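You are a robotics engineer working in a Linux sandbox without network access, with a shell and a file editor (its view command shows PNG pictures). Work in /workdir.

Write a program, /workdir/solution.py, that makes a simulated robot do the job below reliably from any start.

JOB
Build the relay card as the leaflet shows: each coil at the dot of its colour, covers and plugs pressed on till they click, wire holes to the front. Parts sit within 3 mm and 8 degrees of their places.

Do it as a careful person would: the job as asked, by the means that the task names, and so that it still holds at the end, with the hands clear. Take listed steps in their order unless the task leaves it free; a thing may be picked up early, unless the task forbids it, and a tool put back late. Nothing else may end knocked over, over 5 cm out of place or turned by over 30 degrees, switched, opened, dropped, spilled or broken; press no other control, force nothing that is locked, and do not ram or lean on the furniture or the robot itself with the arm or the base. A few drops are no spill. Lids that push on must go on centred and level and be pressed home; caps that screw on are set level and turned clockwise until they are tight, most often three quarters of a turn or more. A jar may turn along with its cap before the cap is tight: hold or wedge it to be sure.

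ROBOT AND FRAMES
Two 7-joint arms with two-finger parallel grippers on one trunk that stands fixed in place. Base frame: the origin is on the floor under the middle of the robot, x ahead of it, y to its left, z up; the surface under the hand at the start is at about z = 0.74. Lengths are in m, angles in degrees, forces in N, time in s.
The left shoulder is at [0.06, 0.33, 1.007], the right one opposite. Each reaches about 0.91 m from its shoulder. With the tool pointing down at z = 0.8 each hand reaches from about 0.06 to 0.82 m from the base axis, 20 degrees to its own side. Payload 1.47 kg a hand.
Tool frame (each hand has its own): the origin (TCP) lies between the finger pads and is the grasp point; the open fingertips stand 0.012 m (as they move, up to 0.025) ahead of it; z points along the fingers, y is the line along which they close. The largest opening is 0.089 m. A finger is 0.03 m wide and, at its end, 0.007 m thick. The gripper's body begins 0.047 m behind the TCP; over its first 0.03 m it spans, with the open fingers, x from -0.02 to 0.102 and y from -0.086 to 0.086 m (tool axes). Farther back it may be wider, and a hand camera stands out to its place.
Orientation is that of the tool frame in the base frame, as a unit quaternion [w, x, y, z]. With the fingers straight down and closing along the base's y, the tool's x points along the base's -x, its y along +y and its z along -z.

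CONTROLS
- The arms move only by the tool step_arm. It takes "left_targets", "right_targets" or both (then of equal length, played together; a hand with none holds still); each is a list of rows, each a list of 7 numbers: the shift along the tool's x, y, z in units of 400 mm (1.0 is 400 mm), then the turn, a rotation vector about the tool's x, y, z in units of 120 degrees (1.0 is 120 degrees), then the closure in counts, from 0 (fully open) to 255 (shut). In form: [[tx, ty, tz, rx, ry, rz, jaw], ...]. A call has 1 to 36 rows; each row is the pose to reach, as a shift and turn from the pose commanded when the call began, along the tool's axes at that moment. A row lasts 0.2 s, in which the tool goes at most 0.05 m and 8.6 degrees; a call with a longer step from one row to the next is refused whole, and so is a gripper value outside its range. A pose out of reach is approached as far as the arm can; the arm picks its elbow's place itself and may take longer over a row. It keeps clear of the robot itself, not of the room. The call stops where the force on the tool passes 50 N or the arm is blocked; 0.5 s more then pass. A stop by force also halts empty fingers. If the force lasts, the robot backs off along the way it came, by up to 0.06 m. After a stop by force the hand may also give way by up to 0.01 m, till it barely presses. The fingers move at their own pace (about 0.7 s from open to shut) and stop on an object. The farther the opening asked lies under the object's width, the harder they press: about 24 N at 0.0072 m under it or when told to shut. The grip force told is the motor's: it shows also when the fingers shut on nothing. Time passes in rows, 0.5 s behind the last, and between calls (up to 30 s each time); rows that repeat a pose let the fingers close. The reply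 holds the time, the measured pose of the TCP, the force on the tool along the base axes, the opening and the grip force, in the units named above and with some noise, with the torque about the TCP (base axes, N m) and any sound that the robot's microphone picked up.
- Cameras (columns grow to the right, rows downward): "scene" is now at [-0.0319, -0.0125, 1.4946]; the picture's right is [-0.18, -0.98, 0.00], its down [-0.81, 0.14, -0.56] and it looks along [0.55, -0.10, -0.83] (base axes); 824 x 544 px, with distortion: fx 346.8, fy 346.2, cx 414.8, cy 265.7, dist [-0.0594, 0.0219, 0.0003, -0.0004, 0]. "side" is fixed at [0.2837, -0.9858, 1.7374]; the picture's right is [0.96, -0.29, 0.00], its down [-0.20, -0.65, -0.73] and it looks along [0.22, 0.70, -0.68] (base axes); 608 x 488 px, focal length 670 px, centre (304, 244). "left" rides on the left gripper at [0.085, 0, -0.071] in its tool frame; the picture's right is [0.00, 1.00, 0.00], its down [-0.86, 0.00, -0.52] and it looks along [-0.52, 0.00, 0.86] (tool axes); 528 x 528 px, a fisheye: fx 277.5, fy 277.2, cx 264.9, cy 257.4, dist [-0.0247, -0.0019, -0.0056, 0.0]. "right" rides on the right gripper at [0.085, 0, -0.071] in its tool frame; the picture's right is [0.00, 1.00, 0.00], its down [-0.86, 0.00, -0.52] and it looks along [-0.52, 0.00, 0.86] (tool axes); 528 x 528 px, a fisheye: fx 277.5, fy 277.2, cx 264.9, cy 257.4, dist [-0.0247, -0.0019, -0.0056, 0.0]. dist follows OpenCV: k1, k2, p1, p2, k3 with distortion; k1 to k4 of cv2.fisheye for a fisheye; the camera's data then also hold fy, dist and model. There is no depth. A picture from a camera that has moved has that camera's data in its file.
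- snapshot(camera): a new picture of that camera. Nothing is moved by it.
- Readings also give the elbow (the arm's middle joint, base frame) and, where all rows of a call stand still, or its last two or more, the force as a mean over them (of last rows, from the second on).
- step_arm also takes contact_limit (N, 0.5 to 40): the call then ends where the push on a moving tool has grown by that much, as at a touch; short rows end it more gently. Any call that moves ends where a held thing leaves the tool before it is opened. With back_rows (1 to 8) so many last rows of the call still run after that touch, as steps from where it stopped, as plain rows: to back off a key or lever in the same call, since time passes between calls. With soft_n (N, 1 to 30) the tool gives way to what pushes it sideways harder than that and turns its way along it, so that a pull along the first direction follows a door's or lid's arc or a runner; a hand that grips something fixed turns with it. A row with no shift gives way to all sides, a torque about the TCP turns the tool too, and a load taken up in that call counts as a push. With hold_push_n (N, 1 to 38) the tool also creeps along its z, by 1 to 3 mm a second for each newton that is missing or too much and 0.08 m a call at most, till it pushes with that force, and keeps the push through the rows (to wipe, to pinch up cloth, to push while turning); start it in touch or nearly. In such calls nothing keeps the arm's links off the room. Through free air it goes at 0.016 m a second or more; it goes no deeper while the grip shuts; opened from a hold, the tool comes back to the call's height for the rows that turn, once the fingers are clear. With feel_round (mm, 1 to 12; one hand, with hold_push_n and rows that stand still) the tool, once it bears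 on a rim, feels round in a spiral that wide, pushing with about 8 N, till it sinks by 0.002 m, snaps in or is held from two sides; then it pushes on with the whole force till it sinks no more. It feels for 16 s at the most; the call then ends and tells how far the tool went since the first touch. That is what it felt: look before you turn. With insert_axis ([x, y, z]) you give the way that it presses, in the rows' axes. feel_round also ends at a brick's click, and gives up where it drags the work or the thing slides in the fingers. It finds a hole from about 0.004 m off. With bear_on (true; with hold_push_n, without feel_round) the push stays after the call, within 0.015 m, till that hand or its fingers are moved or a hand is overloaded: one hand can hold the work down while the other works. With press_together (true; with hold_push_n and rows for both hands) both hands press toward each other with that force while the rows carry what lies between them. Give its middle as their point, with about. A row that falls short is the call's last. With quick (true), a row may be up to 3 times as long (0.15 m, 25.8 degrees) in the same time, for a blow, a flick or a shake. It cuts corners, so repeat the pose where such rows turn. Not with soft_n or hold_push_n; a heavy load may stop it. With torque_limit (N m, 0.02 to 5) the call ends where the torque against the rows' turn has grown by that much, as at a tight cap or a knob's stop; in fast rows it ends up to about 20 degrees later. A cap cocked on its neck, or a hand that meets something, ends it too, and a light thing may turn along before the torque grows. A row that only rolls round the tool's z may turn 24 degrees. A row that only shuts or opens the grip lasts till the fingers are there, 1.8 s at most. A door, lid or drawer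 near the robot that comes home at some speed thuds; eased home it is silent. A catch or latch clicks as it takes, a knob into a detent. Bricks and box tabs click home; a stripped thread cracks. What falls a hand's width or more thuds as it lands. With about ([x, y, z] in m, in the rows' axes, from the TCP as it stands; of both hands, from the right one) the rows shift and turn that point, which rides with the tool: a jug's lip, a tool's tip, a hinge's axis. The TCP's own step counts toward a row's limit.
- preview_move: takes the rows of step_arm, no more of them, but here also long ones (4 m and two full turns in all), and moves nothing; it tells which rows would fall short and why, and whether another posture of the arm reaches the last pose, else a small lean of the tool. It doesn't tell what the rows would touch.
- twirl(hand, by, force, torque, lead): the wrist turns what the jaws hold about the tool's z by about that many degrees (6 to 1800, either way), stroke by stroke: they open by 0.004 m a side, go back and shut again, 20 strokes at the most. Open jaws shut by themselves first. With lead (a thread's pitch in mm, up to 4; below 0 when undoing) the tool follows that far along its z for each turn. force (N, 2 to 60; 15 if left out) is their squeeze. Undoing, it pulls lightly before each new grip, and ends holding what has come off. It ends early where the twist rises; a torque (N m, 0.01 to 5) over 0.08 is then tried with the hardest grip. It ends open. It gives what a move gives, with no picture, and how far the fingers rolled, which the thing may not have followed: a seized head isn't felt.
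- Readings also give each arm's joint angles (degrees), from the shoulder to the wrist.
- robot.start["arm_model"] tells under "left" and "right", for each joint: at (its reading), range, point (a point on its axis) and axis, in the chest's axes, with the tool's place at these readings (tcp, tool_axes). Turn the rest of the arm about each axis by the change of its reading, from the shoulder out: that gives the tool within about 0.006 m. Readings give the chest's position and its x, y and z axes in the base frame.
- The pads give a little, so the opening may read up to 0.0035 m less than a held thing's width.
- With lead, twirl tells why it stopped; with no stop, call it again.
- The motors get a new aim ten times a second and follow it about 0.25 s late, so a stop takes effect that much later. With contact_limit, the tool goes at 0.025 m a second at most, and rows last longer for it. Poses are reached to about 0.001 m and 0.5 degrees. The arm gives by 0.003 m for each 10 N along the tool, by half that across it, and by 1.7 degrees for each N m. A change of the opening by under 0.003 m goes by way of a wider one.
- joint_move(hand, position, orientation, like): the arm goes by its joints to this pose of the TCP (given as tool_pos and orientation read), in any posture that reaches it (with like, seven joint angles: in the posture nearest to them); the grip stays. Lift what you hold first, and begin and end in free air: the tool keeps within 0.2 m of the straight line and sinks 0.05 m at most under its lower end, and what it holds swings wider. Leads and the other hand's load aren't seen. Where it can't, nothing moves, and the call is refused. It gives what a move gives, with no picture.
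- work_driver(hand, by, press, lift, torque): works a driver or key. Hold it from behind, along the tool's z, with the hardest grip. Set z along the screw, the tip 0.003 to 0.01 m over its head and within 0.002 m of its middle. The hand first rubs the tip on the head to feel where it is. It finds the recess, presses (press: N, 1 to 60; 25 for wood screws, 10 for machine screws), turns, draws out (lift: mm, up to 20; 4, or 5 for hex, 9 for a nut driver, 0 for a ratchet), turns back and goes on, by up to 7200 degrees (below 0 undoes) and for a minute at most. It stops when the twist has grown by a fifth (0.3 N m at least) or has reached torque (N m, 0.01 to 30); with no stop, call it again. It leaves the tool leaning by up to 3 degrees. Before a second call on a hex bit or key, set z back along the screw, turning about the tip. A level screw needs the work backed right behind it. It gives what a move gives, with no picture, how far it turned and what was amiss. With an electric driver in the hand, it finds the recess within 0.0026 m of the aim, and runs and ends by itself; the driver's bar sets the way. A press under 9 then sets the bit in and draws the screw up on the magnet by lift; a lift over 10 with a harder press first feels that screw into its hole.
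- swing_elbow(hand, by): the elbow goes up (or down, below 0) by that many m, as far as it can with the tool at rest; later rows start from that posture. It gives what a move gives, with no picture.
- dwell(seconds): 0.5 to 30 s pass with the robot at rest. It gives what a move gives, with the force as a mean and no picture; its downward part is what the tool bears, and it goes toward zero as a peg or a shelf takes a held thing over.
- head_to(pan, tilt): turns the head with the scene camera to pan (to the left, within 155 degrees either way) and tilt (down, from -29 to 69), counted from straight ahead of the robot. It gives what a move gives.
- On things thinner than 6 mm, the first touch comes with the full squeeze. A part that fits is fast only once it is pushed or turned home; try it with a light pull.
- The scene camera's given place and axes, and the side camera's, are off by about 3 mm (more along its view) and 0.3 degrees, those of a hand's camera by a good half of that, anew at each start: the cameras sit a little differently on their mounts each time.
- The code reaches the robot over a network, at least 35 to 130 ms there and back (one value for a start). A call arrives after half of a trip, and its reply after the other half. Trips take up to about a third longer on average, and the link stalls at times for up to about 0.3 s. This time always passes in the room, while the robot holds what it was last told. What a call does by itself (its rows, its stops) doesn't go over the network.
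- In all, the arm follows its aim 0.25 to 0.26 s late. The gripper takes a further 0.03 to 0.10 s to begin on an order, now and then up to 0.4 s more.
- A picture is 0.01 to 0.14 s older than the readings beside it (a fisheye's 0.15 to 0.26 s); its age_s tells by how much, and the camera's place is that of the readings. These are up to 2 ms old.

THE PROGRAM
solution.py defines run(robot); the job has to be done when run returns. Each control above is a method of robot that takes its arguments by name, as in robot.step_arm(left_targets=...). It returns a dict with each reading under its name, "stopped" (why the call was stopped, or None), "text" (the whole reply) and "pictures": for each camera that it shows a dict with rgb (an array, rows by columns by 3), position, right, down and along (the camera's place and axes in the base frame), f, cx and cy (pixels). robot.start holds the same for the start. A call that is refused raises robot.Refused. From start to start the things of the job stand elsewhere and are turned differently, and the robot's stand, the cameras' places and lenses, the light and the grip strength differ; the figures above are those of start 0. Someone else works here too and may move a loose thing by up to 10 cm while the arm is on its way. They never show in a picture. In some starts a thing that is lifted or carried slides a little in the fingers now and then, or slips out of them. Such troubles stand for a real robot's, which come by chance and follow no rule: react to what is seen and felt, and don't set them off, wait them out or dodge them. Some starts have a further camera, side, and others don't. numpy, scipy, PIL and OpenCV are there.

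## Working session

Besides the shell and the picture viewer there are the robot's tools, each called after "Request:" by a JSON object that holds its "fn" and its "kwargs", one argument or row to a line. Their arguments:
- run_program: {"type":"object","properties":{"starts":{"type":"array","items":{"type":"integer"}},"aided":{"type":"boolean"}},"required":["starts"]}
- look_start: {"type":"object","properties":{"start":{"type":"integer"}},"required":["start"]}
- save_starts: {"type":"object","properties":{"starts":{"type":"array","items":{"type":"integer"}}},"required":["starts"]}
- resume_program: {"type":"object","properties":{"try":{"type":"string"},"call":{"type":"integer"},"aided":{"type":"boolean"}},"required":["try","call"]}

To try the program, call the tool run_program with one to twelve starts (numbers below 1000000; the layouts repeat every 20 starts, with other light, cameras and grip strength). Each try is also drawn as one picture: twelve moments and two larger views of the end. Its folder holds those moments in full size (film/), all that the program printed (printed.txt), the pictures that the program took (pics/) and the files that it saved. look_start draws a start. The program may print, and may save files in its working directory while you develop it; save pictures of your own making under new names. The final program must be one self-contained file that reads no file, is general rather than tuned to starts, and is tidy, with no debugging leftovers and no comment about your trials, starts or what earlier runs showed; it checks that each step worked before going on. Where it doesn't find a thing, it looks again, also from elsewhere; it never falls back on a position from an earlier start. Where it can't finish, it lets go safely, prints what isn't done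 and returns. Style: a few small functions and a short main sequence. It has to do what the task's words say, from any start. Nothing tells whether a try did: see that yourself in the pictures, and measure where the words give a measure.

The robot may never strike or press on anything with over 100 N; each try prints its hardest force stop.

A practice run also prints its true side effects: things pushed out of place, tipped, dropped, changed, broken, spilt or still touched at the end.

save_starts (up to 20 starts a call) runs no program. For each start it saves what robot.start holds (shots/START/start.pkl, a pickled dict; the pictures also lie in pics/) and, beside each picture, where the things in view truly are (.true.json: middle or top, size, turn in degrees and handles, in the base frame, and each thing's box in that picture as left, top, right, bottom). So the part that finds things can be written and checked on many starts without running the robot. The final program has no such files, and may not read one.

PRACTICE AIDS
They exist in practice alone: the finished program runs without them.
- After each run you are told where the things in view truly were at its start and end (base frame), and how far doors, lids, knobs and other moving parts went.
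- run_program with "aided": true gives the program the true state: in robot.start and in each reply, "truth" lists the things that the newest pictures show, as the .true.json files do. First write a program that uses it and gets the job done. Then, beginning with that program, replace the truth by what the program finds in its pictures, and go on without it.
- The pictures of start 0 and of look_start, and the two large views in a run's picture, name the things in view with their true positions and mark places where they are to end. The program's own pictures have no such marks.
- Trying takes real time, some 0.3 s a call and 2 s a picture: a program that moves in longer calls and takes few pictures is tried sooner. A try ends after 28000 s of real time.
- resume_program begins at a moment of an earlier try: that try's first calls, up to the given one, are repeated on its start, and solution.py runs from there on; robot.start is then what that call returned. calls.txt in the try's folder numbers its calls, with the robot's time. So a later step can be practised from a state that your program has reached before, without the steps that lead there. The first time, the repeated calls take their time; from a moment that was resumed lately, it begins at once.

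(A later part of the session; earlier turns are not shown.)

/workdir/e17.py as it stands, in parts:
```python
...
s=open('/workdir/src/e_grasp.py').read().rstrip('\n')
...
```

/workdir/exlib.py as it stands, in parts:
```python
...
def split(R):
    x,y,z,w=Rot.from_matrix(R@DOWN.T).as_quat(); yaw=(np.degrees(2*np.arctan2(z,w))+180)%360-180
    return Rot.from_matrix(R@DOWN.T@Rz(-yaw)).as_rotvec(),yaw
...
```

Request:
{"fn": "run_program", "kwargs": {
  "starts": [161,163,164,165,167,169,172,173,175,176,178,179]
}}

```text
start 161: the program ran to its end; ended at 1524 s after 733 calls; force stops 0; side effects: none; picture: runs/017_start161/film.png
truly, at the start (base frame, m): white coil middle [0.595, 0.23, 0.758], turned -90.0 degrees; relay armature middle [0.563, 0.367, 0.746], turned 104.0 degrees; purple coil middle [0.595, 0.285, 0.758], turned -90.0 degrees; relay armature middle [0.406, 0.045, 0.755], turned -8.0 degrees; purple coil middle [0.54, 0.23, 0.758], turned -90.0 degrees; relay armature middle [0.627, 0.178, 0.755], turned 33.0 degrees; white coil middle [0.54, 0.285, 0.758], turned -90.0 degrees; relay armature middle [0.341, 0.261, 0.746], turned 100.0 degrees; clear relay cover middle [0.59, -0.16, 0.77], turned -90.0 degrees; green terminal plug middle [0.41, -0.03, 0.761], turned -90.0 degrees; clear relay cover middle [0.59, -0.23, 0.77], turned -90.0 degrees; green terminal plug middle [0.41, -0.08, 0.761], turned -90.0 degrees; clear relay cover middle [0.51, -0.16, 0.77], turned -90.0 degrees; green terminal plug middle [0.391, -0.112, 0.761], turned -172.0 degrees; clear relay cover middle [0.51, -0.23, 0.77], turned -90.0 degrees; green terminal plug middle [0.395, -0.149, 0.756], turned -169.0 degrees
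truly, at the end (base frame, m): white coil middle [0.554, 0.12, 0.769], turned -90.0 degrees; relay armature middle [0.56, -0.06, 0.787], turned -90.0 degrees; purple coil middle [0.554, 0.06, 0.769], turned -90.0 degrees; relay armature middle [0.56, 0.06, 0.787], turned -89.0 degrees; purple coil middle [0.554, 0.0, 0.769], turned -90.0 degrees; relay armature middle [0.56, 0.119, 0.787], turned -90.0 degrees; white coil middle [0.554, -0.06, 0.769], turned -90.0 degrees; relay armature middle [0.56, 0.0, 0.787], turned -91.0 degrees; clear relay cover middle [0.559, 0.0, 0.777], turned 90.0 degrees; green terminal plug middle [0.5, 0.12, 0.765], turned -91.0 degrees; clear relay cover middle [0.559, -0.06, 0.777], turned 90.0 degrees; green terminal plug middle [0.5, 0.06, 0.765], turned -90.0 degrees; clear relay cover middle [0.559, 0.12, 0.777], turned 90.0 degrees; green terminal plug middle [0.499, -0.06, 0.765], turned -90.0 degrees; clear relay cover middle [0.559, 0.06, 0.777], turned 90.0 degrees; green terminal plug middle [0.5, 0.0, 0.765], turned -90.0 degrees
Setback: stopped (right hand): the held thing left the tool; the commanded pose is now the measured one.
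Setback: stopped (left hand): the held thing left the tool; the commanded pose is now the measured one.
The card is built.

start 163: the program ran to its end; ended at 943 s after 503 calls; force stops 0; side effects: none; picture: runs/017_start163/film.png
truly, at the start (base frame, m): white coil middle [0.545, 0.23, 0.758], turned -90.0 degrees; relay armature middle [0.319, 0.064, 0.755], turned -35.0 degrees; purple coil middle [0.545, 0.285, 0.758], turned -90.0 degrees; relay armature middle [0.608, 0.318, 0.746], turned -31.0 degrees; purple coil middle [0.49, 0.23, 0.758], turned -90.0 degrees; relay armature middle [0.318, -0.056, 0.755], turned -160.0 degrees; white coil middle [0.49, 0.285, 0.758], turned -90.0 degrees; relay armature middle [0.318, 0.343, 0.751], turned -71.0 degrees; clear relay cover middle [0.54, -0.16, 0.77], turned -90.0 degrees; green terminal plug middle [0.36, -0.03, 0.761], turned -90.0 degrees; clear relay cover middle [0.54, -0.23, 0.77], turned -90.0 degrees; green terminal plug middle [0.36, -0.08, 0.761], turned -90.0 degrees; clear relay cover middle [0.46, -0.16, 0.77], turned -90.0 degrees; green terminal plug middle [0.36, -0.13, 0.761], turned -90.0 degrees; clear relay cover middle [0.46, -0.23, 0.77], turned -90.0 degrees; green terminal plug middle [0.36, -0.18, 0.761], turned -90.0 degrees
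truly, at the end (base frame, m): white coil middle [0.504, 0.12, 0.769], turned 90.0 degrees; relay armature middle [0.51, 0.12, 0.787], turned -89.0 degrees; purple coil middle [0.503, 0.06, 0.769], turned -90.0 degrees; relay armature middle [0.51, 0.0, 0.787], turned -89.0 degrees; purple coil middle [0.504, 0.0, 0.769], turned 90.0 degrees; relay armature middle [0.51, 0.06, 0.787], turned -90.0 degrees; white coil middle [0.504, -0.06, 0.769], turned -90.0 degrees; relay armature middle [0.511, -0.06, 0.787], turned -90.0 degrees; clear relay cover middle [0.509, 0.0, 0.777], turned -90.0 degrees; green terminal plug middle [0.449, 0.121, 0.765], turned -90.0 degrees; clear relay cover middle [0.509, -0.06, 0.777], turned -90.0 degrees; green terminal plug middle [0.449, 0.061, 0.765], turned -90.0 degrees; clear relay cover middle [0.509, 0.12, 0.777], turned 90.0 degrees; green terminal plug middle [0.449, 0.0, 0.765], turned -90.0 degrees; clear relay cover middle [0.509, 0.06, 0.777], turned 90.0 degrees; green terminal plug middle [0.45, -0.059, 0.765], turned -90.0 degrees
The card is built.

start 164: the program ran to its end; ended at 992 s after 539 calls; force stops 0; side effects: none; picture: runs/017_start164/film.png
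truly, at the start (base frame, m): white coil middle [0.495, 0.18, 0.758], turned -90.0 degrees; relay armature middle [0.282, -0.022, 0.755], turned 35.0 degrees; purple coil middle [0.495, 0.235, 0.758], turned -90.0 degrees; relay armature middle [0.324, 0.151, 0.755], turned 56.0 degrees; purple coil middle [0.419, 0.174, 0.758], turned 40.0 degrees; relay armature middle [0.357, 0.244, 0.759], turned -155.0 degrees; white coil middle [0.44, 0.235, 0.758], turned -90.0 degrees; relay armature middle [0.245, 0.28, 0.751], turned 79.0 degrees; clear relay cover middle [0.49, -0.21, 0.77], turned -90.0 degrees; green terminal plug middle [0.31, -0.08, 0.761], turned -90.0 degrees; clear relay cover middle [0.49, -0.28, 0.77], turned -90.0 degrees; green terminal plug middle [0.31, -0.13, 0.761], turned -90.0 degrees; clear relay cover middle [0.41, -0.21, 0.77], turned -90.0 degrees; green terminal plug middle [0.31, -0.18, 0.761], turned -90.0 degrees; clear relay cover middle [0.41, -0.28, 0.77], turned -90.0 degrees; green terminal plug middle [0.292, -0.246, 0.761], turned 49.0 degrees
truly, at the end (base frame, m): white coil middle [0.454, -0.11, 0.769], turned 90.0 degrees; relay armature middle [0.46, 0.01, 0.787], turned -90.0 degrees; purple coil middle [0.454, 0.01, 0.769], turned -91.0 degrees; relay armature middle [0.46, 0.07, 0.787], turned -88.0 degrees; purple coil middle [0.454, -0.05, 0.769], turned 90.0 degrees; relay armature middle [0.46, -0.05, 0.787], turned -90.0 degrees; white coil middle [0.454, 0.07, 0.769], turned 90.0 degrees; relay armature middle [0.46, -0.11, 0.787], turned -88.0 degrees; clear relay cover middle [0.459, -0.11, 0.777], turned 91.0 degrees; green terminal plug middle [0.4, -0.05, 0.765], turned -90.0 degrees; clear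 relay cover middle [0.459, -0.05, 0.777], turned -90.0 degrees; green terminal plug middle [0.4, 0.01, 0.765], turned -90.0 degrees; clear relay cover middle [0.459, 0.07, 0.777], turned -90.0 degrees; green terminal plug middle [0.399, 0.071, 0.765], turned -90.0 degrees; clear relay cover middle [0.459, 0.01, 0.777], turned -90.0 degrees; green terminal plug middle [0.4, -0.109, 0.765], turned -91.0 degrees
The card is built.

start 165: the program ran to its end; ended at 980 s after 509 calls; force stops 0; side effects: none; picture: runs/017_start165/film.png
truly, at the start (base frame, m): white coil middle [0.545, 0.18, 0.758], turned -90.0 degrees; relay armature middle [0.379, 0.295, 0.746], turned 106.0 degrees; purple coil middle [0.545, 0.235, 0.758], turned -90.0 degrees; relay armature middle [0.335, 0.104, 0.755], turned -41.0 degrees; purple coil middle [0.49, 0.18, 0.758], turned -90.0 degrees; relay armature middle [0.3, -0.101, 0.752], turned -43.0 degrees; white coil middle [0.49, 0.235, 0.758], turned -90.0 degrees; relay armature middle [0.333, 0.225, 0.755], turned 118.0 degrees; clear relay cover middle [0.54, -0.21, 0.77], turned -90.0 degrees; green terminal plug middle [0.36, -0.08, 0.761], turned -90.0 degrees; clear relay cover middle [0.54, -0.28, 0.77], turned -90.0 degrees; green terminal plug middle [0.367, -0.148, 0.761], turned -90.0 degrees; clear relay cover middle [0.443, -0.193, 0.77], turned -56.0 degrees; green terminal plug middle [0.36, -0.18, 0.761], turned -90.0 degrees; clear relay cover middle [0.46, -0.28, 0.77], turned -90.0 degrees; green terminal plug middle [0.36, -0.23, 0.761], turned -90.0 degrees
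truly, at the end (base frame, m): white coil middle [0.504, 0.07, 0.769], turned 90.0 degrees; relay armature middle [0.51, -0.11, 0.787], turned -90.0 degrees; purple coil middle [0.504, 0.01, 0.769], turned -90.0 degrees; relay armature middle [0.511, -0.05, 0.787], turned -90.0 degrees; purple coil middle [0.504, -0.05, 0.769], turned 90.0 degrees; relay armature middle [0.51, 0.07, 0.787], turned -89.0 degrees; white coil middle [0.504, -0.11, 0.769], turned 90.0 degrees; relay armature middle [0.511, 0.01, 0.787], turned -90.0 degrees; clear relay cover middle [0.509, -0.05, 0.777], turned -90.0 degrees; green terminal plug middle [0.449, -0.11, 0.765], turned -89.0 degrees; clear relay cover middle [0.509, 0.01, 0.777], turned -90.0 degrees; green terminal plug middle [0.45, 0.07, 0.765], turned -90.0 degrees; clear relay cover middle [0.509, -0.11, 0.777], turned -90.0 degrees; green terminal plug middle [0.45, 0.01, 0.765], turned -90.0 degrees; clear relay cover middle [0.509, 0.07, 0.777], turned -89.0 degrees; green terminal plug middle [0.45, -0.05, 0.765], turned -90.0 degrees
The card is built.

start 167: the program ran to its end; ended at 1298 s after 630 calls; force stops 0; side effects: none; picture: runs/017_start167/film.png
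truly, at the start (base frame, m): white coil middle [0.495, 0.18, 0.758], turned -90.0 degrees; relay armature middle [0.314, 0.003, 0.755], turned -82.0 degrees; purple coil middle [0.495, 0.235, 0.758], turned -90.0 degrees; relay armature middle [0.273, 0.122, 0.755], turned 168.0 degrees; purple coil middle [0.44, 0.18, 0.758], turned -90.0 degrees; relay armature middle [0.281, 0.311, 0.746], turned -51.0 degrees; white coil middle [0.44, 0.235, 0.758], turned -90.0 degrees; relay armature middle [0.261, -0.112, 0.755], turned 135.0 degrees; clear relay cover middle [0.49, -0.21, 0.77], turned -90.0 degrees; green terminal plug middle [0.31, -0.08, 0.761], turned -90.0 degrees; clear relay cover middle [0.49, -0.28, 0.77], turned -90.0 degrees; green terminal plug middle [0.324, -0.103, 0.756], turned -162.0 degrees; clear relay cover middle [0.41, -0.21, 0.77], turned -90.0 degrees; green terminal plug middle [0.31, -0.18, 0.761], turned -90.0 degrees; clear relay cover middle [0.41, -0.28, 0.77], turned -90.0 degrees; green terminal plug middle [0.31, -0.23, 0.761], turned -90.0 degrees
truly, at the end (base frame, m): white coil middle [0.454, -0.11, 0.769], turned -90.0 degrees; relay armature middle [0.46, -0.11, 0.787], turned -90.0 degrees; purple coil middle [0.454, 0.01, 0.769], turned 90.0 degrees; relay armature middle [0.46, -0.05, 0.787], turned -91.0 degrees; purple coil middle [0.454, -0.05, 0.769], turned 90.0 degrees; relay armature middle [0.46, 0.07, 0.787], turned -89.0 degrees; white coil middle [0.454, 0.07, 0.769], turned 90.0 degrees; relay armature middle [0.46, 0.01, 0.787], turned -90.0 degrees; clear relay cover middle [0.459, -0.05, 0.777], turned -90.0 degrees; green terminal plug middle [0.4, 0.07, 0.765], turned -91.0 degrees; clear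 relay cover middle [0.459, 0.01, 0.777], turned 90.0 degrees; green terminal plug middle [0.399, -0.11, 0.765], turned -89.0 degrees; clear relay cover middle [0.459, 0.07, 0.777], turned -90.0 degrees; green terminal plug middle [0.4, -0.05, 0.765], turned -90.0 degrees; clear relay cover middle [0.459, -0.11, 0.777], turned -90.0 degrees; green terminal plug middle [0.4, 0.01, 0.765], turned -91.0 degrees
Setback: stopped (left hand): the held thing left the tool; the commanded pose is now the measured one.
The card is built.

start 169: the program ran to its end; ended at 1303 s after 620 calls; force stops 0; side effects: none; picture: runs/017_start169/film.png
truly, at the start (base frame, m): white coil middle [0.545, 0.18, 0.758], turned -90.0 degrees; relay armature middle [0.293, -0.027, 0.751], turned 36.0 degrees; purple coil middle [0.545, 0.235, 0.758], turned -90.0 degrees; relay armature middle [0.432, 0.173, 0.755], turned 145.0 degrees; purple coil middle [0.49, 0.18, 0.758], turned -90.0 degrees; relay armature middle [0.367, 0.318, 0.746], turned -115.0 degrees; white coil middle [0.47, 0.236, 0.758], turned 152.0 degrees; relay armature middle [0.358, 0.241, 0.761], turned -56.0 degrees; clear relay cover middle [0.54, -0.21, 0.77], turned -90.0 degrees; green terminal plug middle [0.36, -0.08, 0.761], turned -90.0 degrees; clear relay cover middle [0.54, -0.29, 0.77], turned -21.0 degrees; green terminal plug middle [0.36, -0.13, 0.761], turned -90.0 degrees; clear relay cover middle [0.46, -0.21, 0.77], turned -90.0 degrees; green terminal plug middle [0.36, -0.18, 0.761], turned -90.0 degrees; clear relay cover middle [0.46, -0.28, 0.77], turned -90.0 degrees; green terminal plug middle [0.332, -0.224, 0.756], turned -73.0 degrees
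truly, at the end (base frame, m): white coil middle [0.504, -0.11, 0.769], turned 90.0 degrees; relay armature middle [0.51, -0.109, 0.787], turned -90.0 degrees; purple coil middle [0.504, 0.011, 0.769], turned -91.0 degrees; relay armature middle [0.511, 0.071, 0.787], turned -90.0 degrees; purple coil middle [0.504, -0.049, 0.769], turned -90.0 degrees; relay armature middle [0.51, 0.011, 0.787], turned -90.0 degrees; white coil middle [0.504, 0.071, 0.769], turned -89.0 degrees; relay armature middle [0.51, -0.05, 0.787], turned -90.0 degrees; clear relay cover middle [0.509, -0.11, 0.777], turned -90.0 degrees; green terminal plug middle [0.45, 0.071, 0.765], turned -90.0 degrees; clear relay cover middle [0.509, -0.05, 0.777], turned 90.0 degrees; green terminal plug middle [0.45, 0.011, 0.765], turned -91.0 degrees; clear relay cover middle [0.509, 0.07, 0.777], turned 90.0 degrees; green terminal plug middle [0.45, -0.049, 0.765], turned -91.0 degrees; clear relay cover middle [0.509, 0.01, 0.777], turned 90.0 degrees; green terminal plug middle [0.449, -0.11, 0.765], turned -90.0 degrees
Setback: stopped (left hand): the held thing left the tool; the commanded pose is now the measured one.
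The card is built.

start 172: the program ran to its end; ended at 1033 s after 541 calls; force stops 0; side effects: none; picture: runs/017_start172/film.png
truly, at the start (base frame, m): white coil middle [0.495, 0.08, 0.758], turned -90.0 degrees; relay armature middle [0.226, 0.094, 0.746], turned 90.0 degrees; purple coil middle [0.495, 0.135, 0.758], turned -90.0 degrees; relay armature middle [0.357, 0.191, 0.751], turned 85.0 degrees; purple coil middle [0.424, 0.067, 0.758], turned -152.0 degrees; relay armature middle [0.554, 0.185, 0.75], turned -7.0 degrees; white coil middle [0.44, 0.135, 0.758], turned -90.0 degrees; relay armature middle [0.229, -0.057, 0.746], turned 68.0 degrees; clear relay cover middle [0.49, -0.31, 0.77], turned -90.0 degrees; green terminal plug middle [0.31, -0.18, 0.761], turned -90.0 degrees; clear relay cover middle [0.49, -0.38, 0.77], turned -90.0 degrees; green terminal plug middle [0.31, -0.23, 0.761], turned -90.0 degrees; clear relay cover middle [0.426, -0.3, 0.77], turned -62.0 degrees; green terminal plug middle [0.31, -0.28, 0.761], turned -90.0 degrees; clear relay cover middle [0.41, -0.38, 0.77], turned -90.0 degrees; green terminal plug middle [0.31, -0.33, 0.761], turned -90.0 degrees
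truly, at the end (base frame, m): white coil middle [0.454, -0.03, 0.769], turned 90.0 degrees; relay armature middle [0.46, -0.09, 0.787], turned -89.0 degrees; purple coil middle [0.454, -0.09, 0.769], turned -90.0 degrees; relay armature middle [0.461, -0.21, 0.787], turned -90.0 degrees; purple coil middle [0.454, -0.15, 0.769], turned 90.0 degrees; relay armature middle [0.46, -0.15, 0.787], turned -89.0 degrees; white coil middle [0.454, -0.21, 0.769], turned 90.0 degrees; relay armature middle [0.46, -0.03, 0.787], turned -90.0 degrees; clear relay cover middle [0.459, -0.15, 0.777], turned 90.0 degrees; green terminal plug middle [0.4, -0.209, 0.765], turned -90.0 degrees; clear relay cover middle [0.459, -0.03, 0.777], turned -90.0 degrees; green terminal plug middle [0.4, -0.149, 0.765], turned -90.0 degrees; clear relay cover middle [0.459, -0.09, 0.777], turned -90.0 degrees; green terminal plug middle [0.4, -0.029, 0.765], turned -90.0 degrees; clear relay cover middle [0.459, -0.21, 0.777], turned -90.0 degrees; green terminal plug middle [0.4, -0.089, 0.765], turned -90.0 degrees
Setback: the armature is no longer where it was.
The card is built.

start 173: the program ran to its end; ended at 1412 s after 682 calls; force stops 0; side effects: none; picture: runs/017_start173/film.png
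truly, at the start (base frame, m): white coil middle [0.495, 0.18, 0.758], turned -90.0 degrees; relay armature middle [0.555, 0.243, 0.751], turned -19.0 degrees; purple coil middle [0.495, 0.235, 0.758], turned -90.0 degrees; relay armature middle [0.348, 0.024, 0.755], turned -163.0 degrees; purple coil middle [0.44, 0.18, 0.758], turned -90.0 degrees; relay armature middle [0.527, 0.299, 0.746], turned 104.0 degrees; white coil middle [0.425, 0.22, 0.758], turned -14.0 degrees; relay armature middle [0.269, -0.01, 0.755], turned -54.0 degrees; clear relay cover middle [0.49, -0.21, 0.77], turned -90.0 degrees; green terminal plug middle [0.31, -0.08, 0.761], turned -90.0 degrees; clear relay cover middle [0.49, -0.28, 0.77], turned -90.0 degrees; green terminal plug middle [0.31, -0.13, 0.761], turned -90.0 degrees; clear relay cover middle [0.41, -0.21, 0.77], turned -90.0 degrees; green terminal plug middle [0.329, -0.199, 0.761], turned 175.0 degrees; clear relay cover middle [0.41, -0.28, 0.77], turned -90.0 degrees; green terminal plug middle [0.31, -0.23, 0.761], turned -90.0 degrees
truly, at the end (base frame, m): white coil middle [0.454, -0.11, 0.769], turned -90.0 degrees; relay armature middle [0.46, -0.11, 0.787], turned -91.0 degrees; purple coil middle [0.454, -0.05, 0.769], turned -90.0 degrees; relay armature middle [0.46, 0.01, 0.787], turned -90.0 degrees; purple coil middle [0.454, 0.01, 0.769], turned -90.0 degrees; relay armature middle [0.46, 0.07, 0.787], turned -89.0 degrees; white coil middle [0.454, 0.07, 0.769], turned -90.0 degrees; relay armature middle [0.46, -0.05, 0.787], turned -91.0 degrees; clear relay cover middle [0.459, -0.11, 0.777], turned -90.0 degrees; green terminal plug middle [0.399, -0.11, 0.765], turned -91.0 degrees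; clear relay cover middle [0.459, 0.01, 0.777], turned -90.0 degrees; green terminal plug middle [0.4, 0.07, 0.765], turned -90.0 degrees; clear relay cover middle [0.459, -0.05, 0.777], turned 90.0 degrees; green terminal plug middle [0.4, 0.01, 0.765], turned -91.0 degrees; clear relay cover middle [0.459, 0.07, 0.777], turned -90.0 degrees; green terminal plug middle [0.4, -0.05, 0.765], turned -90.0 degrees
Setback: stopped in row 1 (left hand): the held thing left the tool; the commanded pose is now the measured one.
Setback: stopped in row 1 (left hand): the held thing left the tool; the commanded pose is now the measured one.
The card is built.

start 175: the program ran to its end; ended at 989 s after 493 calls; force stops 0; side effects: none; picture: runs/017_start175/film.png
truly, at the start (base frame, m): white coil middle [0.545, 0.18, 0.758], turned -90.0 degrees; relay armature middle [0.306, 0.238, 0.754], turned -62.0 degrees; purple coil middle [0.545, 0.235, 0.758], turned -90.0 degrees; relay armature middle [0.358, 0.066, 0.761], turned 109.0 degrees; purple coil middle [0.49, 0.18, 0.758], turned -90.0 degrees; relay armature middle [0.276, 0.101, 0.746], turned -93.0 degrees; white coil middle [0.493, 0.253, 0.758], turned -7.0 degrees; relay armature middle [0.544, 0.332, 0.746], turned 170.0 degrees; clear relay cover middle [0.54, -0.21, 0.77], turned -90.0 degrees; green terminal plug middle [0.36, -0.08, 0.761], turned -90.0 degrees; clear relay cover middle [0.54, -0.28, 0.77], turned -90.0 degrees; green terminal plug middle [0.354, -0.148, 0.761], turned 76.0 degrees; clear relay cover middle [0.46, -0.21, 0.77], turned -90.0 degrees; green terminal plug middle [0.36, -0.18, 0.761], turned -90.0 degrees; clear relay cover middle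 [0.449, -0.293, 0.77], turned -47.0 degrees; green terminal plug middle [0.36, -0.23, 0.761], turned -90.0 degrees
truly, at the end (base frame, m): white coil middle [0.504, 0.07, 0.769], turned 90.0 degrees; relay armature middle [0.51, -0.05, 0.787], turned -90.0 degrees; purple coil middle [0.504, 0.01, 0.769], turned -90.0 degrees; relay armature middle [0.51, -0.11, 0.787], turned -90.0 degrees; purple coil middle [0.504, -0.05, 0.769], turned 90.0 degrees; relay armature middle [0.51, 0.069, 0.787], turned -89.0 degrees; white coil middle [0.504, -0.11, 0.769], turned 90.0 degrees; relay armature middle [0.51, 0.009, 0.787], turned -89.0 degrees; clear relay cover middle [0.509, -0.11, 0.777], turned 90.0 degrees; green terminal plug middle [0.449, -0.11, 0.765], turned -90.0 degrees; clear relay cover middle [0.509, -0.05, 0.777], turned -90.0 degrees; green terminal plug middle [0.45, 0.07, 0.765], turned -90.0 degrees; clear relay cover middle [0.509, 0.07, 0.777], turned -89.0 degrees; green terminal plug middle [0.45, 0.01, 0.765], turned -91.0 degrees; clear relay cover middle [0.509, 0.01, 0.777], turned -90.0 degrees; green terminal plug middle [0.449, -0.05, 0.765], turned -90.0 degrees
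The card is built.

start 176: the program ran to its end; ended at 877 s after 489 calls; force stops 0; side effects: none; picture: runs/017_start176/film.png
truly, at the start (base frame, m): white coil middle [0.601, 0.214, 0.758], turned -149.0 degrees; relay armature middle [0.343, 0.085, 0.746], turned -1.0 degrees; purple coil middle [0.595, 0.285, 0.758], turned -90.0 degrees; relay armature middle [0.678, 0.298, 0.746], turned -50.0 degrees; purple coil middle [0.54, 0.23, 0.758], turned -90.0 degrees; relay armature middle [0.392, 0.35, 0.746], turned 123.0 degrees; white coil middle [0.54, 0.285, 0.758], turned -90.0 degrees; relay armature middle [0.372, 0.202, 0.755], turned -14.0 degrees; clear relay cover middle [0.59, -0.16, 0.77], turned -90.0 degrees; green terminal plug middle [0.423, -0.011, 0.761], turned -58.0 degrees; clear relay cover middle [0.597, -0.241, 0.77], turned 106.0 degrees; green terminal plug middle [0.41, -0.08, 0.761], turned -90.0 degrees; clear relay cover middle [0.51, -0.16, 0.77], turned -90.0 degrees; green terminal plug middle [0.41, -0.13, 0.761], turned -90.0 degrees; clear relay cover middle [0.519, -0.238, 0.77], turned 11.0 degrees; green terminal plug middle [0.41, -0.18, 0.761], turned -90.0 degrees
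truly, at the end (base frame, m): white coil middle [0.554, -0.06, 0.769], turned 90.0 degrees; relay armature middle [0.561, -0.06, 0.787], turned -90.0 degrees; purple coil middle [0.554, 0.06, 0.769], turned -90.0 degrees; relay armature middle [0.56, 0.119, 0.787], turned -90.0 degrees; purple coil middle [0.554, 0.0, 0.769], turned -90.0 degrees; relay armature middle [0.561, 0.0, 0.787], turned -90.0 degrees; white coil middle [0.554, 0.12, 0.769], turned -90.0 degrees; relay armature middle [0.561, 0.06, 0.787], turned -90.0 degrees; clear relay cover middle [0.559, 0.0, 0.777], turned -90.0 degrees; green terminal plug middle [0.5, 0.0, 0.765], turned -90.0 degrees; clear relay cover middle [0.559, -0.06, 0.777], turned 90.0 degrees; green terminal plug middle [0.5, 0.06, 0.765], turned -90.0 degrees; clear relay cover middle [0.559, 0.06, 0.777], turned -90.0 degrees; green terminal plug middle [0.5, 0.12, 0.765], turned -90.0 degrees; clear relay cover middle [0.559, 0.12, 0.777], turned 90.0 degrees; green terminal plug middle [0.5, -0.06, 0.765], turned -90.0 degrees
The card is built.

start 178: the program ran to its end; ended at 997 s after 525 calls; force stops 0; side effects: none; picture: runs/017_start178/film.png
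truly, at the start (base frame, m): white coil middle [0.495, 0.28, 0.758], turned -90.0 degrees; relay armature middle [0.251, 0.334, 0.753], turned 105.0 degrees; purple coil middle [0.495, 0.335, 0.758], turned -90.0 degrees; relay armature middle [0.285, 0.291, 0.755], turned 85.0 degrees; purple coil middle [0.44, 0.28, 0.758], turned -90.0 degrees; relay armature middle [0.356, -0.025, 0.755], turned 21.0 degrees; white coil middle [0.44, 0.335, 0.758], turned -90.0 degrees; relay armature middle [0.312, 0.095, 0.755], turned -20.0 degrees; clear relay cover middle [0.474, -0.101, 0.77], turned 0.0 degrees; green terminal plug middle [0.31, 0.02, 0.761], turned -90.0 degrees; clear relay cover middle [0.49, -0.18, 0.77], turned -90.0 degrees; green terminal plug middle [0.31, -0.03, 0.761], turned -90.0 degrees; clear relay cover middle [0.41, -0.11, 0.77], turned -90.0 degrees; green terminal plug middle [0.299, -0.063, 0.761], turned 114.0 degrees; clear relay cover middle [0.41, -0.18, 0.77], turned -90.0 degrees; green terminal plug middle [0.31, -0.13, 0.761], turned -90.0 degrees
truly, at the end (base frame, m): white coil middle [0.454, 0.17, 0.769], turned -90.0 degrees; relay armature middle [0.46, -0.01, 0.787], turned -91.0 degrees; purple coil middle [0.454, 0.11, 0.769], turned 90.0 degrees; relay armature middle [0.46, 0.05, 0.787], turned -90.0 degrees; purple coil middle [0.454, 0.05, 0.769], turned -90.0 degrees; relay armature middle [0.46, 0.109, 0.787], turned -90.0 degrees; white coil middle [0.454, -0.01, 0.769], turned -90.0 degrees; relay armature middle [0.461, 0.17, 0.787], turned -90.0 degrees; clear relay cover middle [0.459, 0.17, 0.777], turned -90.0 degrees; green terminal plug middle [0.4, 0.169, 0.765], turned -90.0 degrees; clear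 relay cover middle [0.459, -0.01, 0.777], turned -90.0 degrees; green terminal plug middle [0.4, 0.05, 0.765], turned -91.0 degrees; clear relay cover middle [0.459, 0.11, 0.777], turned -90.0 degrees; green terminal plug middle [0.4, 0.109, 0.765], turned -91.0 degrees; clear relay cover middle [0.459, 0.05, 0.777], turned 90.0 degrees; green terminal plug middle [0.4, -0.011, 0.765], turned -91.0 degrees
The card is built.

start 179: the program ran to its end; ended at 938 s after 496 calls; force stops 0; side effects: none; picture: runs/017_start179/film.png
truly, at the start (base frame, m): white coil middle [0.595, 0.08, 0.758], turned -90.0 degrees; relay armature middle [0.483, 0.098, 0.755], turned -95.0 degrees; purple coil middle [0.595, 0.135, 0.758], turned -90.0 degrees; relay armature middle [0.64, -0.177, 0.755], turned -158.0 degrees; purple coil middle [0.54, 0.08, 0.758], turned -90.0 degrees; relay armature middle [0.553, 0.2, 0.75], turned 27.0 degrees; white coil middle [0.54, 0.135, 0.758], turned -90.0 degrees; relay armature middle [0.434, -0.104, 0.755], turned 6.0 degrees; clear relay cover middle [0.59, -0.31, 0.77], turned -90.0 degrees; green terminal plug middle [0.41, -0.18, 0.761], turned -90.0 degrees; clear relay cover middle [0.574, -0.382, 0.77], turned 9.0 degrees; green terminal plug middle [0.41, -0.23, 0.761], turned -90.0 degrees; clear relay cover middle [0.51, -0.31, 0.77], turned -90.0 degrees; green terminal plug middle [0.41, -0.28, 0.761], turned -90.0 degrees; clear relay cover middle [0.51, -0.38, 0.77], turned -90.0 degrees; green terminal plug middle [0.428, -0.314, 0.761], turned -99.0 degrees
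truly, at the end (base frame, m): white coil middle [0.554, -0.03, 0.769], turned -90.0 degrees; relay armature middle [0.56, -0.09, 0.787], turned -90.0 degrees; purple coil middle [0.554, -0.09, 0.769], turned 90.0 degrees; relay armature middle [0.56, -0.15, 0.787], turned -91.0 degrees; purple coil middle [0.554, -0.15, 0.769], turned -90.0 degrees; relay armature middle [0.56, -0.03, 0.787], turned -90.0 degrees; white coil middle [0.554, -0.21, 0.769], turned 90.0 degrees; relay armature middle [0.56, -0.21, 0.787], turned -90.0 degrees; clear relay cover middle [0.559, -0.15, 0.777], turned -90.0 degrees; green terminal plug middle [0.499, -0.15, 0.765], turned -90.0 degrees; clear relay cover middle [0.559, -0.21, 0.777], turned -90.0 degrees; green terminal plug middle [0.499, -0.09, 0.765], turned -90.0 degrees; clear relay cover middle [0.559, -0.03, 0.777], turned -90.0 degrees; green terminal plug middle [0.5, -0.03, 0.765], turned -90.0 degrees; clear relay cover middle [0.559, -0.09, 0.777], turned 90.0 degrees; green terminal plug middle [0.5, -0.21, 0.765], turned -90.0 degrees
The card is built.
```

View /workdir/runs/017_start161/film.png

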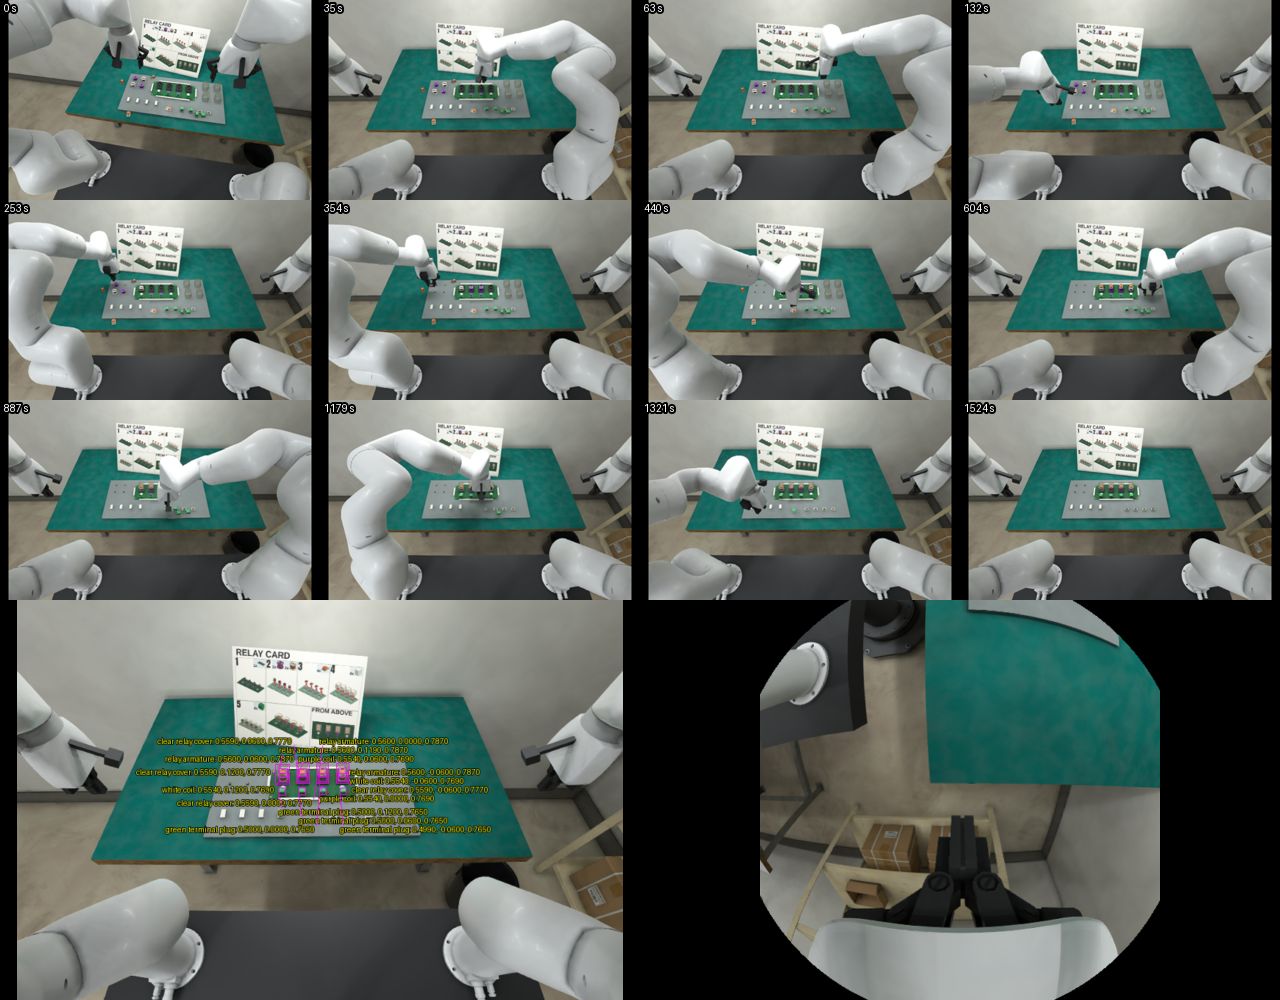

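```bash
cd /workdir; ls runs/017_start161 runs/017_start161/film; head -5 runs/017_start161/calls.txt | cut -c1-200; tail -3 runs/017_start161/calls.txt | cut -c1-200; md5sum solution.py final_v8.py
```

```text
runs/017_start161:
calls.txt
film
film.png
pics
printed.txt
solution.py

runs/017_start161/film:
00_0s.png
01_35s.png
02_63s.png
03_132s.png
04_253s.png
05_354s.png
06_440s.png
07_604s.png
08_887s.png
09_1179s.png
10_1321s.png
11_1524s.png
1 2.0 s joint_move
2 3.8 s step_arm
3 6.4 s joint_move
4 8.2 s step_arm
5 9.4 s head_to
731 1518.2 s snapshot
732 1521.1 s joint_move
733 1523.5 s step_arm
f39999d7de4483cdff72961cd0ea135f  solution.py
f39999d7de4483cdff72961cd0ea135f  final_v8.py
```

```bash
cd /workdir && python - <<'E'
import glob,cv2,numpy as np
ims=[]
for d in sorted(glob.glob('runs/017_*')):
    f=sorted(glob.glob(d+'/pics/*.png')+glob.glob(d+'/pics/*.jpg'),key=lambda s:int(s.split('/')[-1].split('_')[0]))[-1]
    im=cv2.resize(cv2.imread(f)[40:440,64:464],(380,380)); cv2.putText(im,d[-3:],(4,16),0,0.6,(0,255,255),2); ims.append(im)
cv2.imwrite('/tmp/end017.png',np.vstack([np.hstack(ims[i:i+4]) for i in (0,4,8)]))
E
```

```text
(no output)
```

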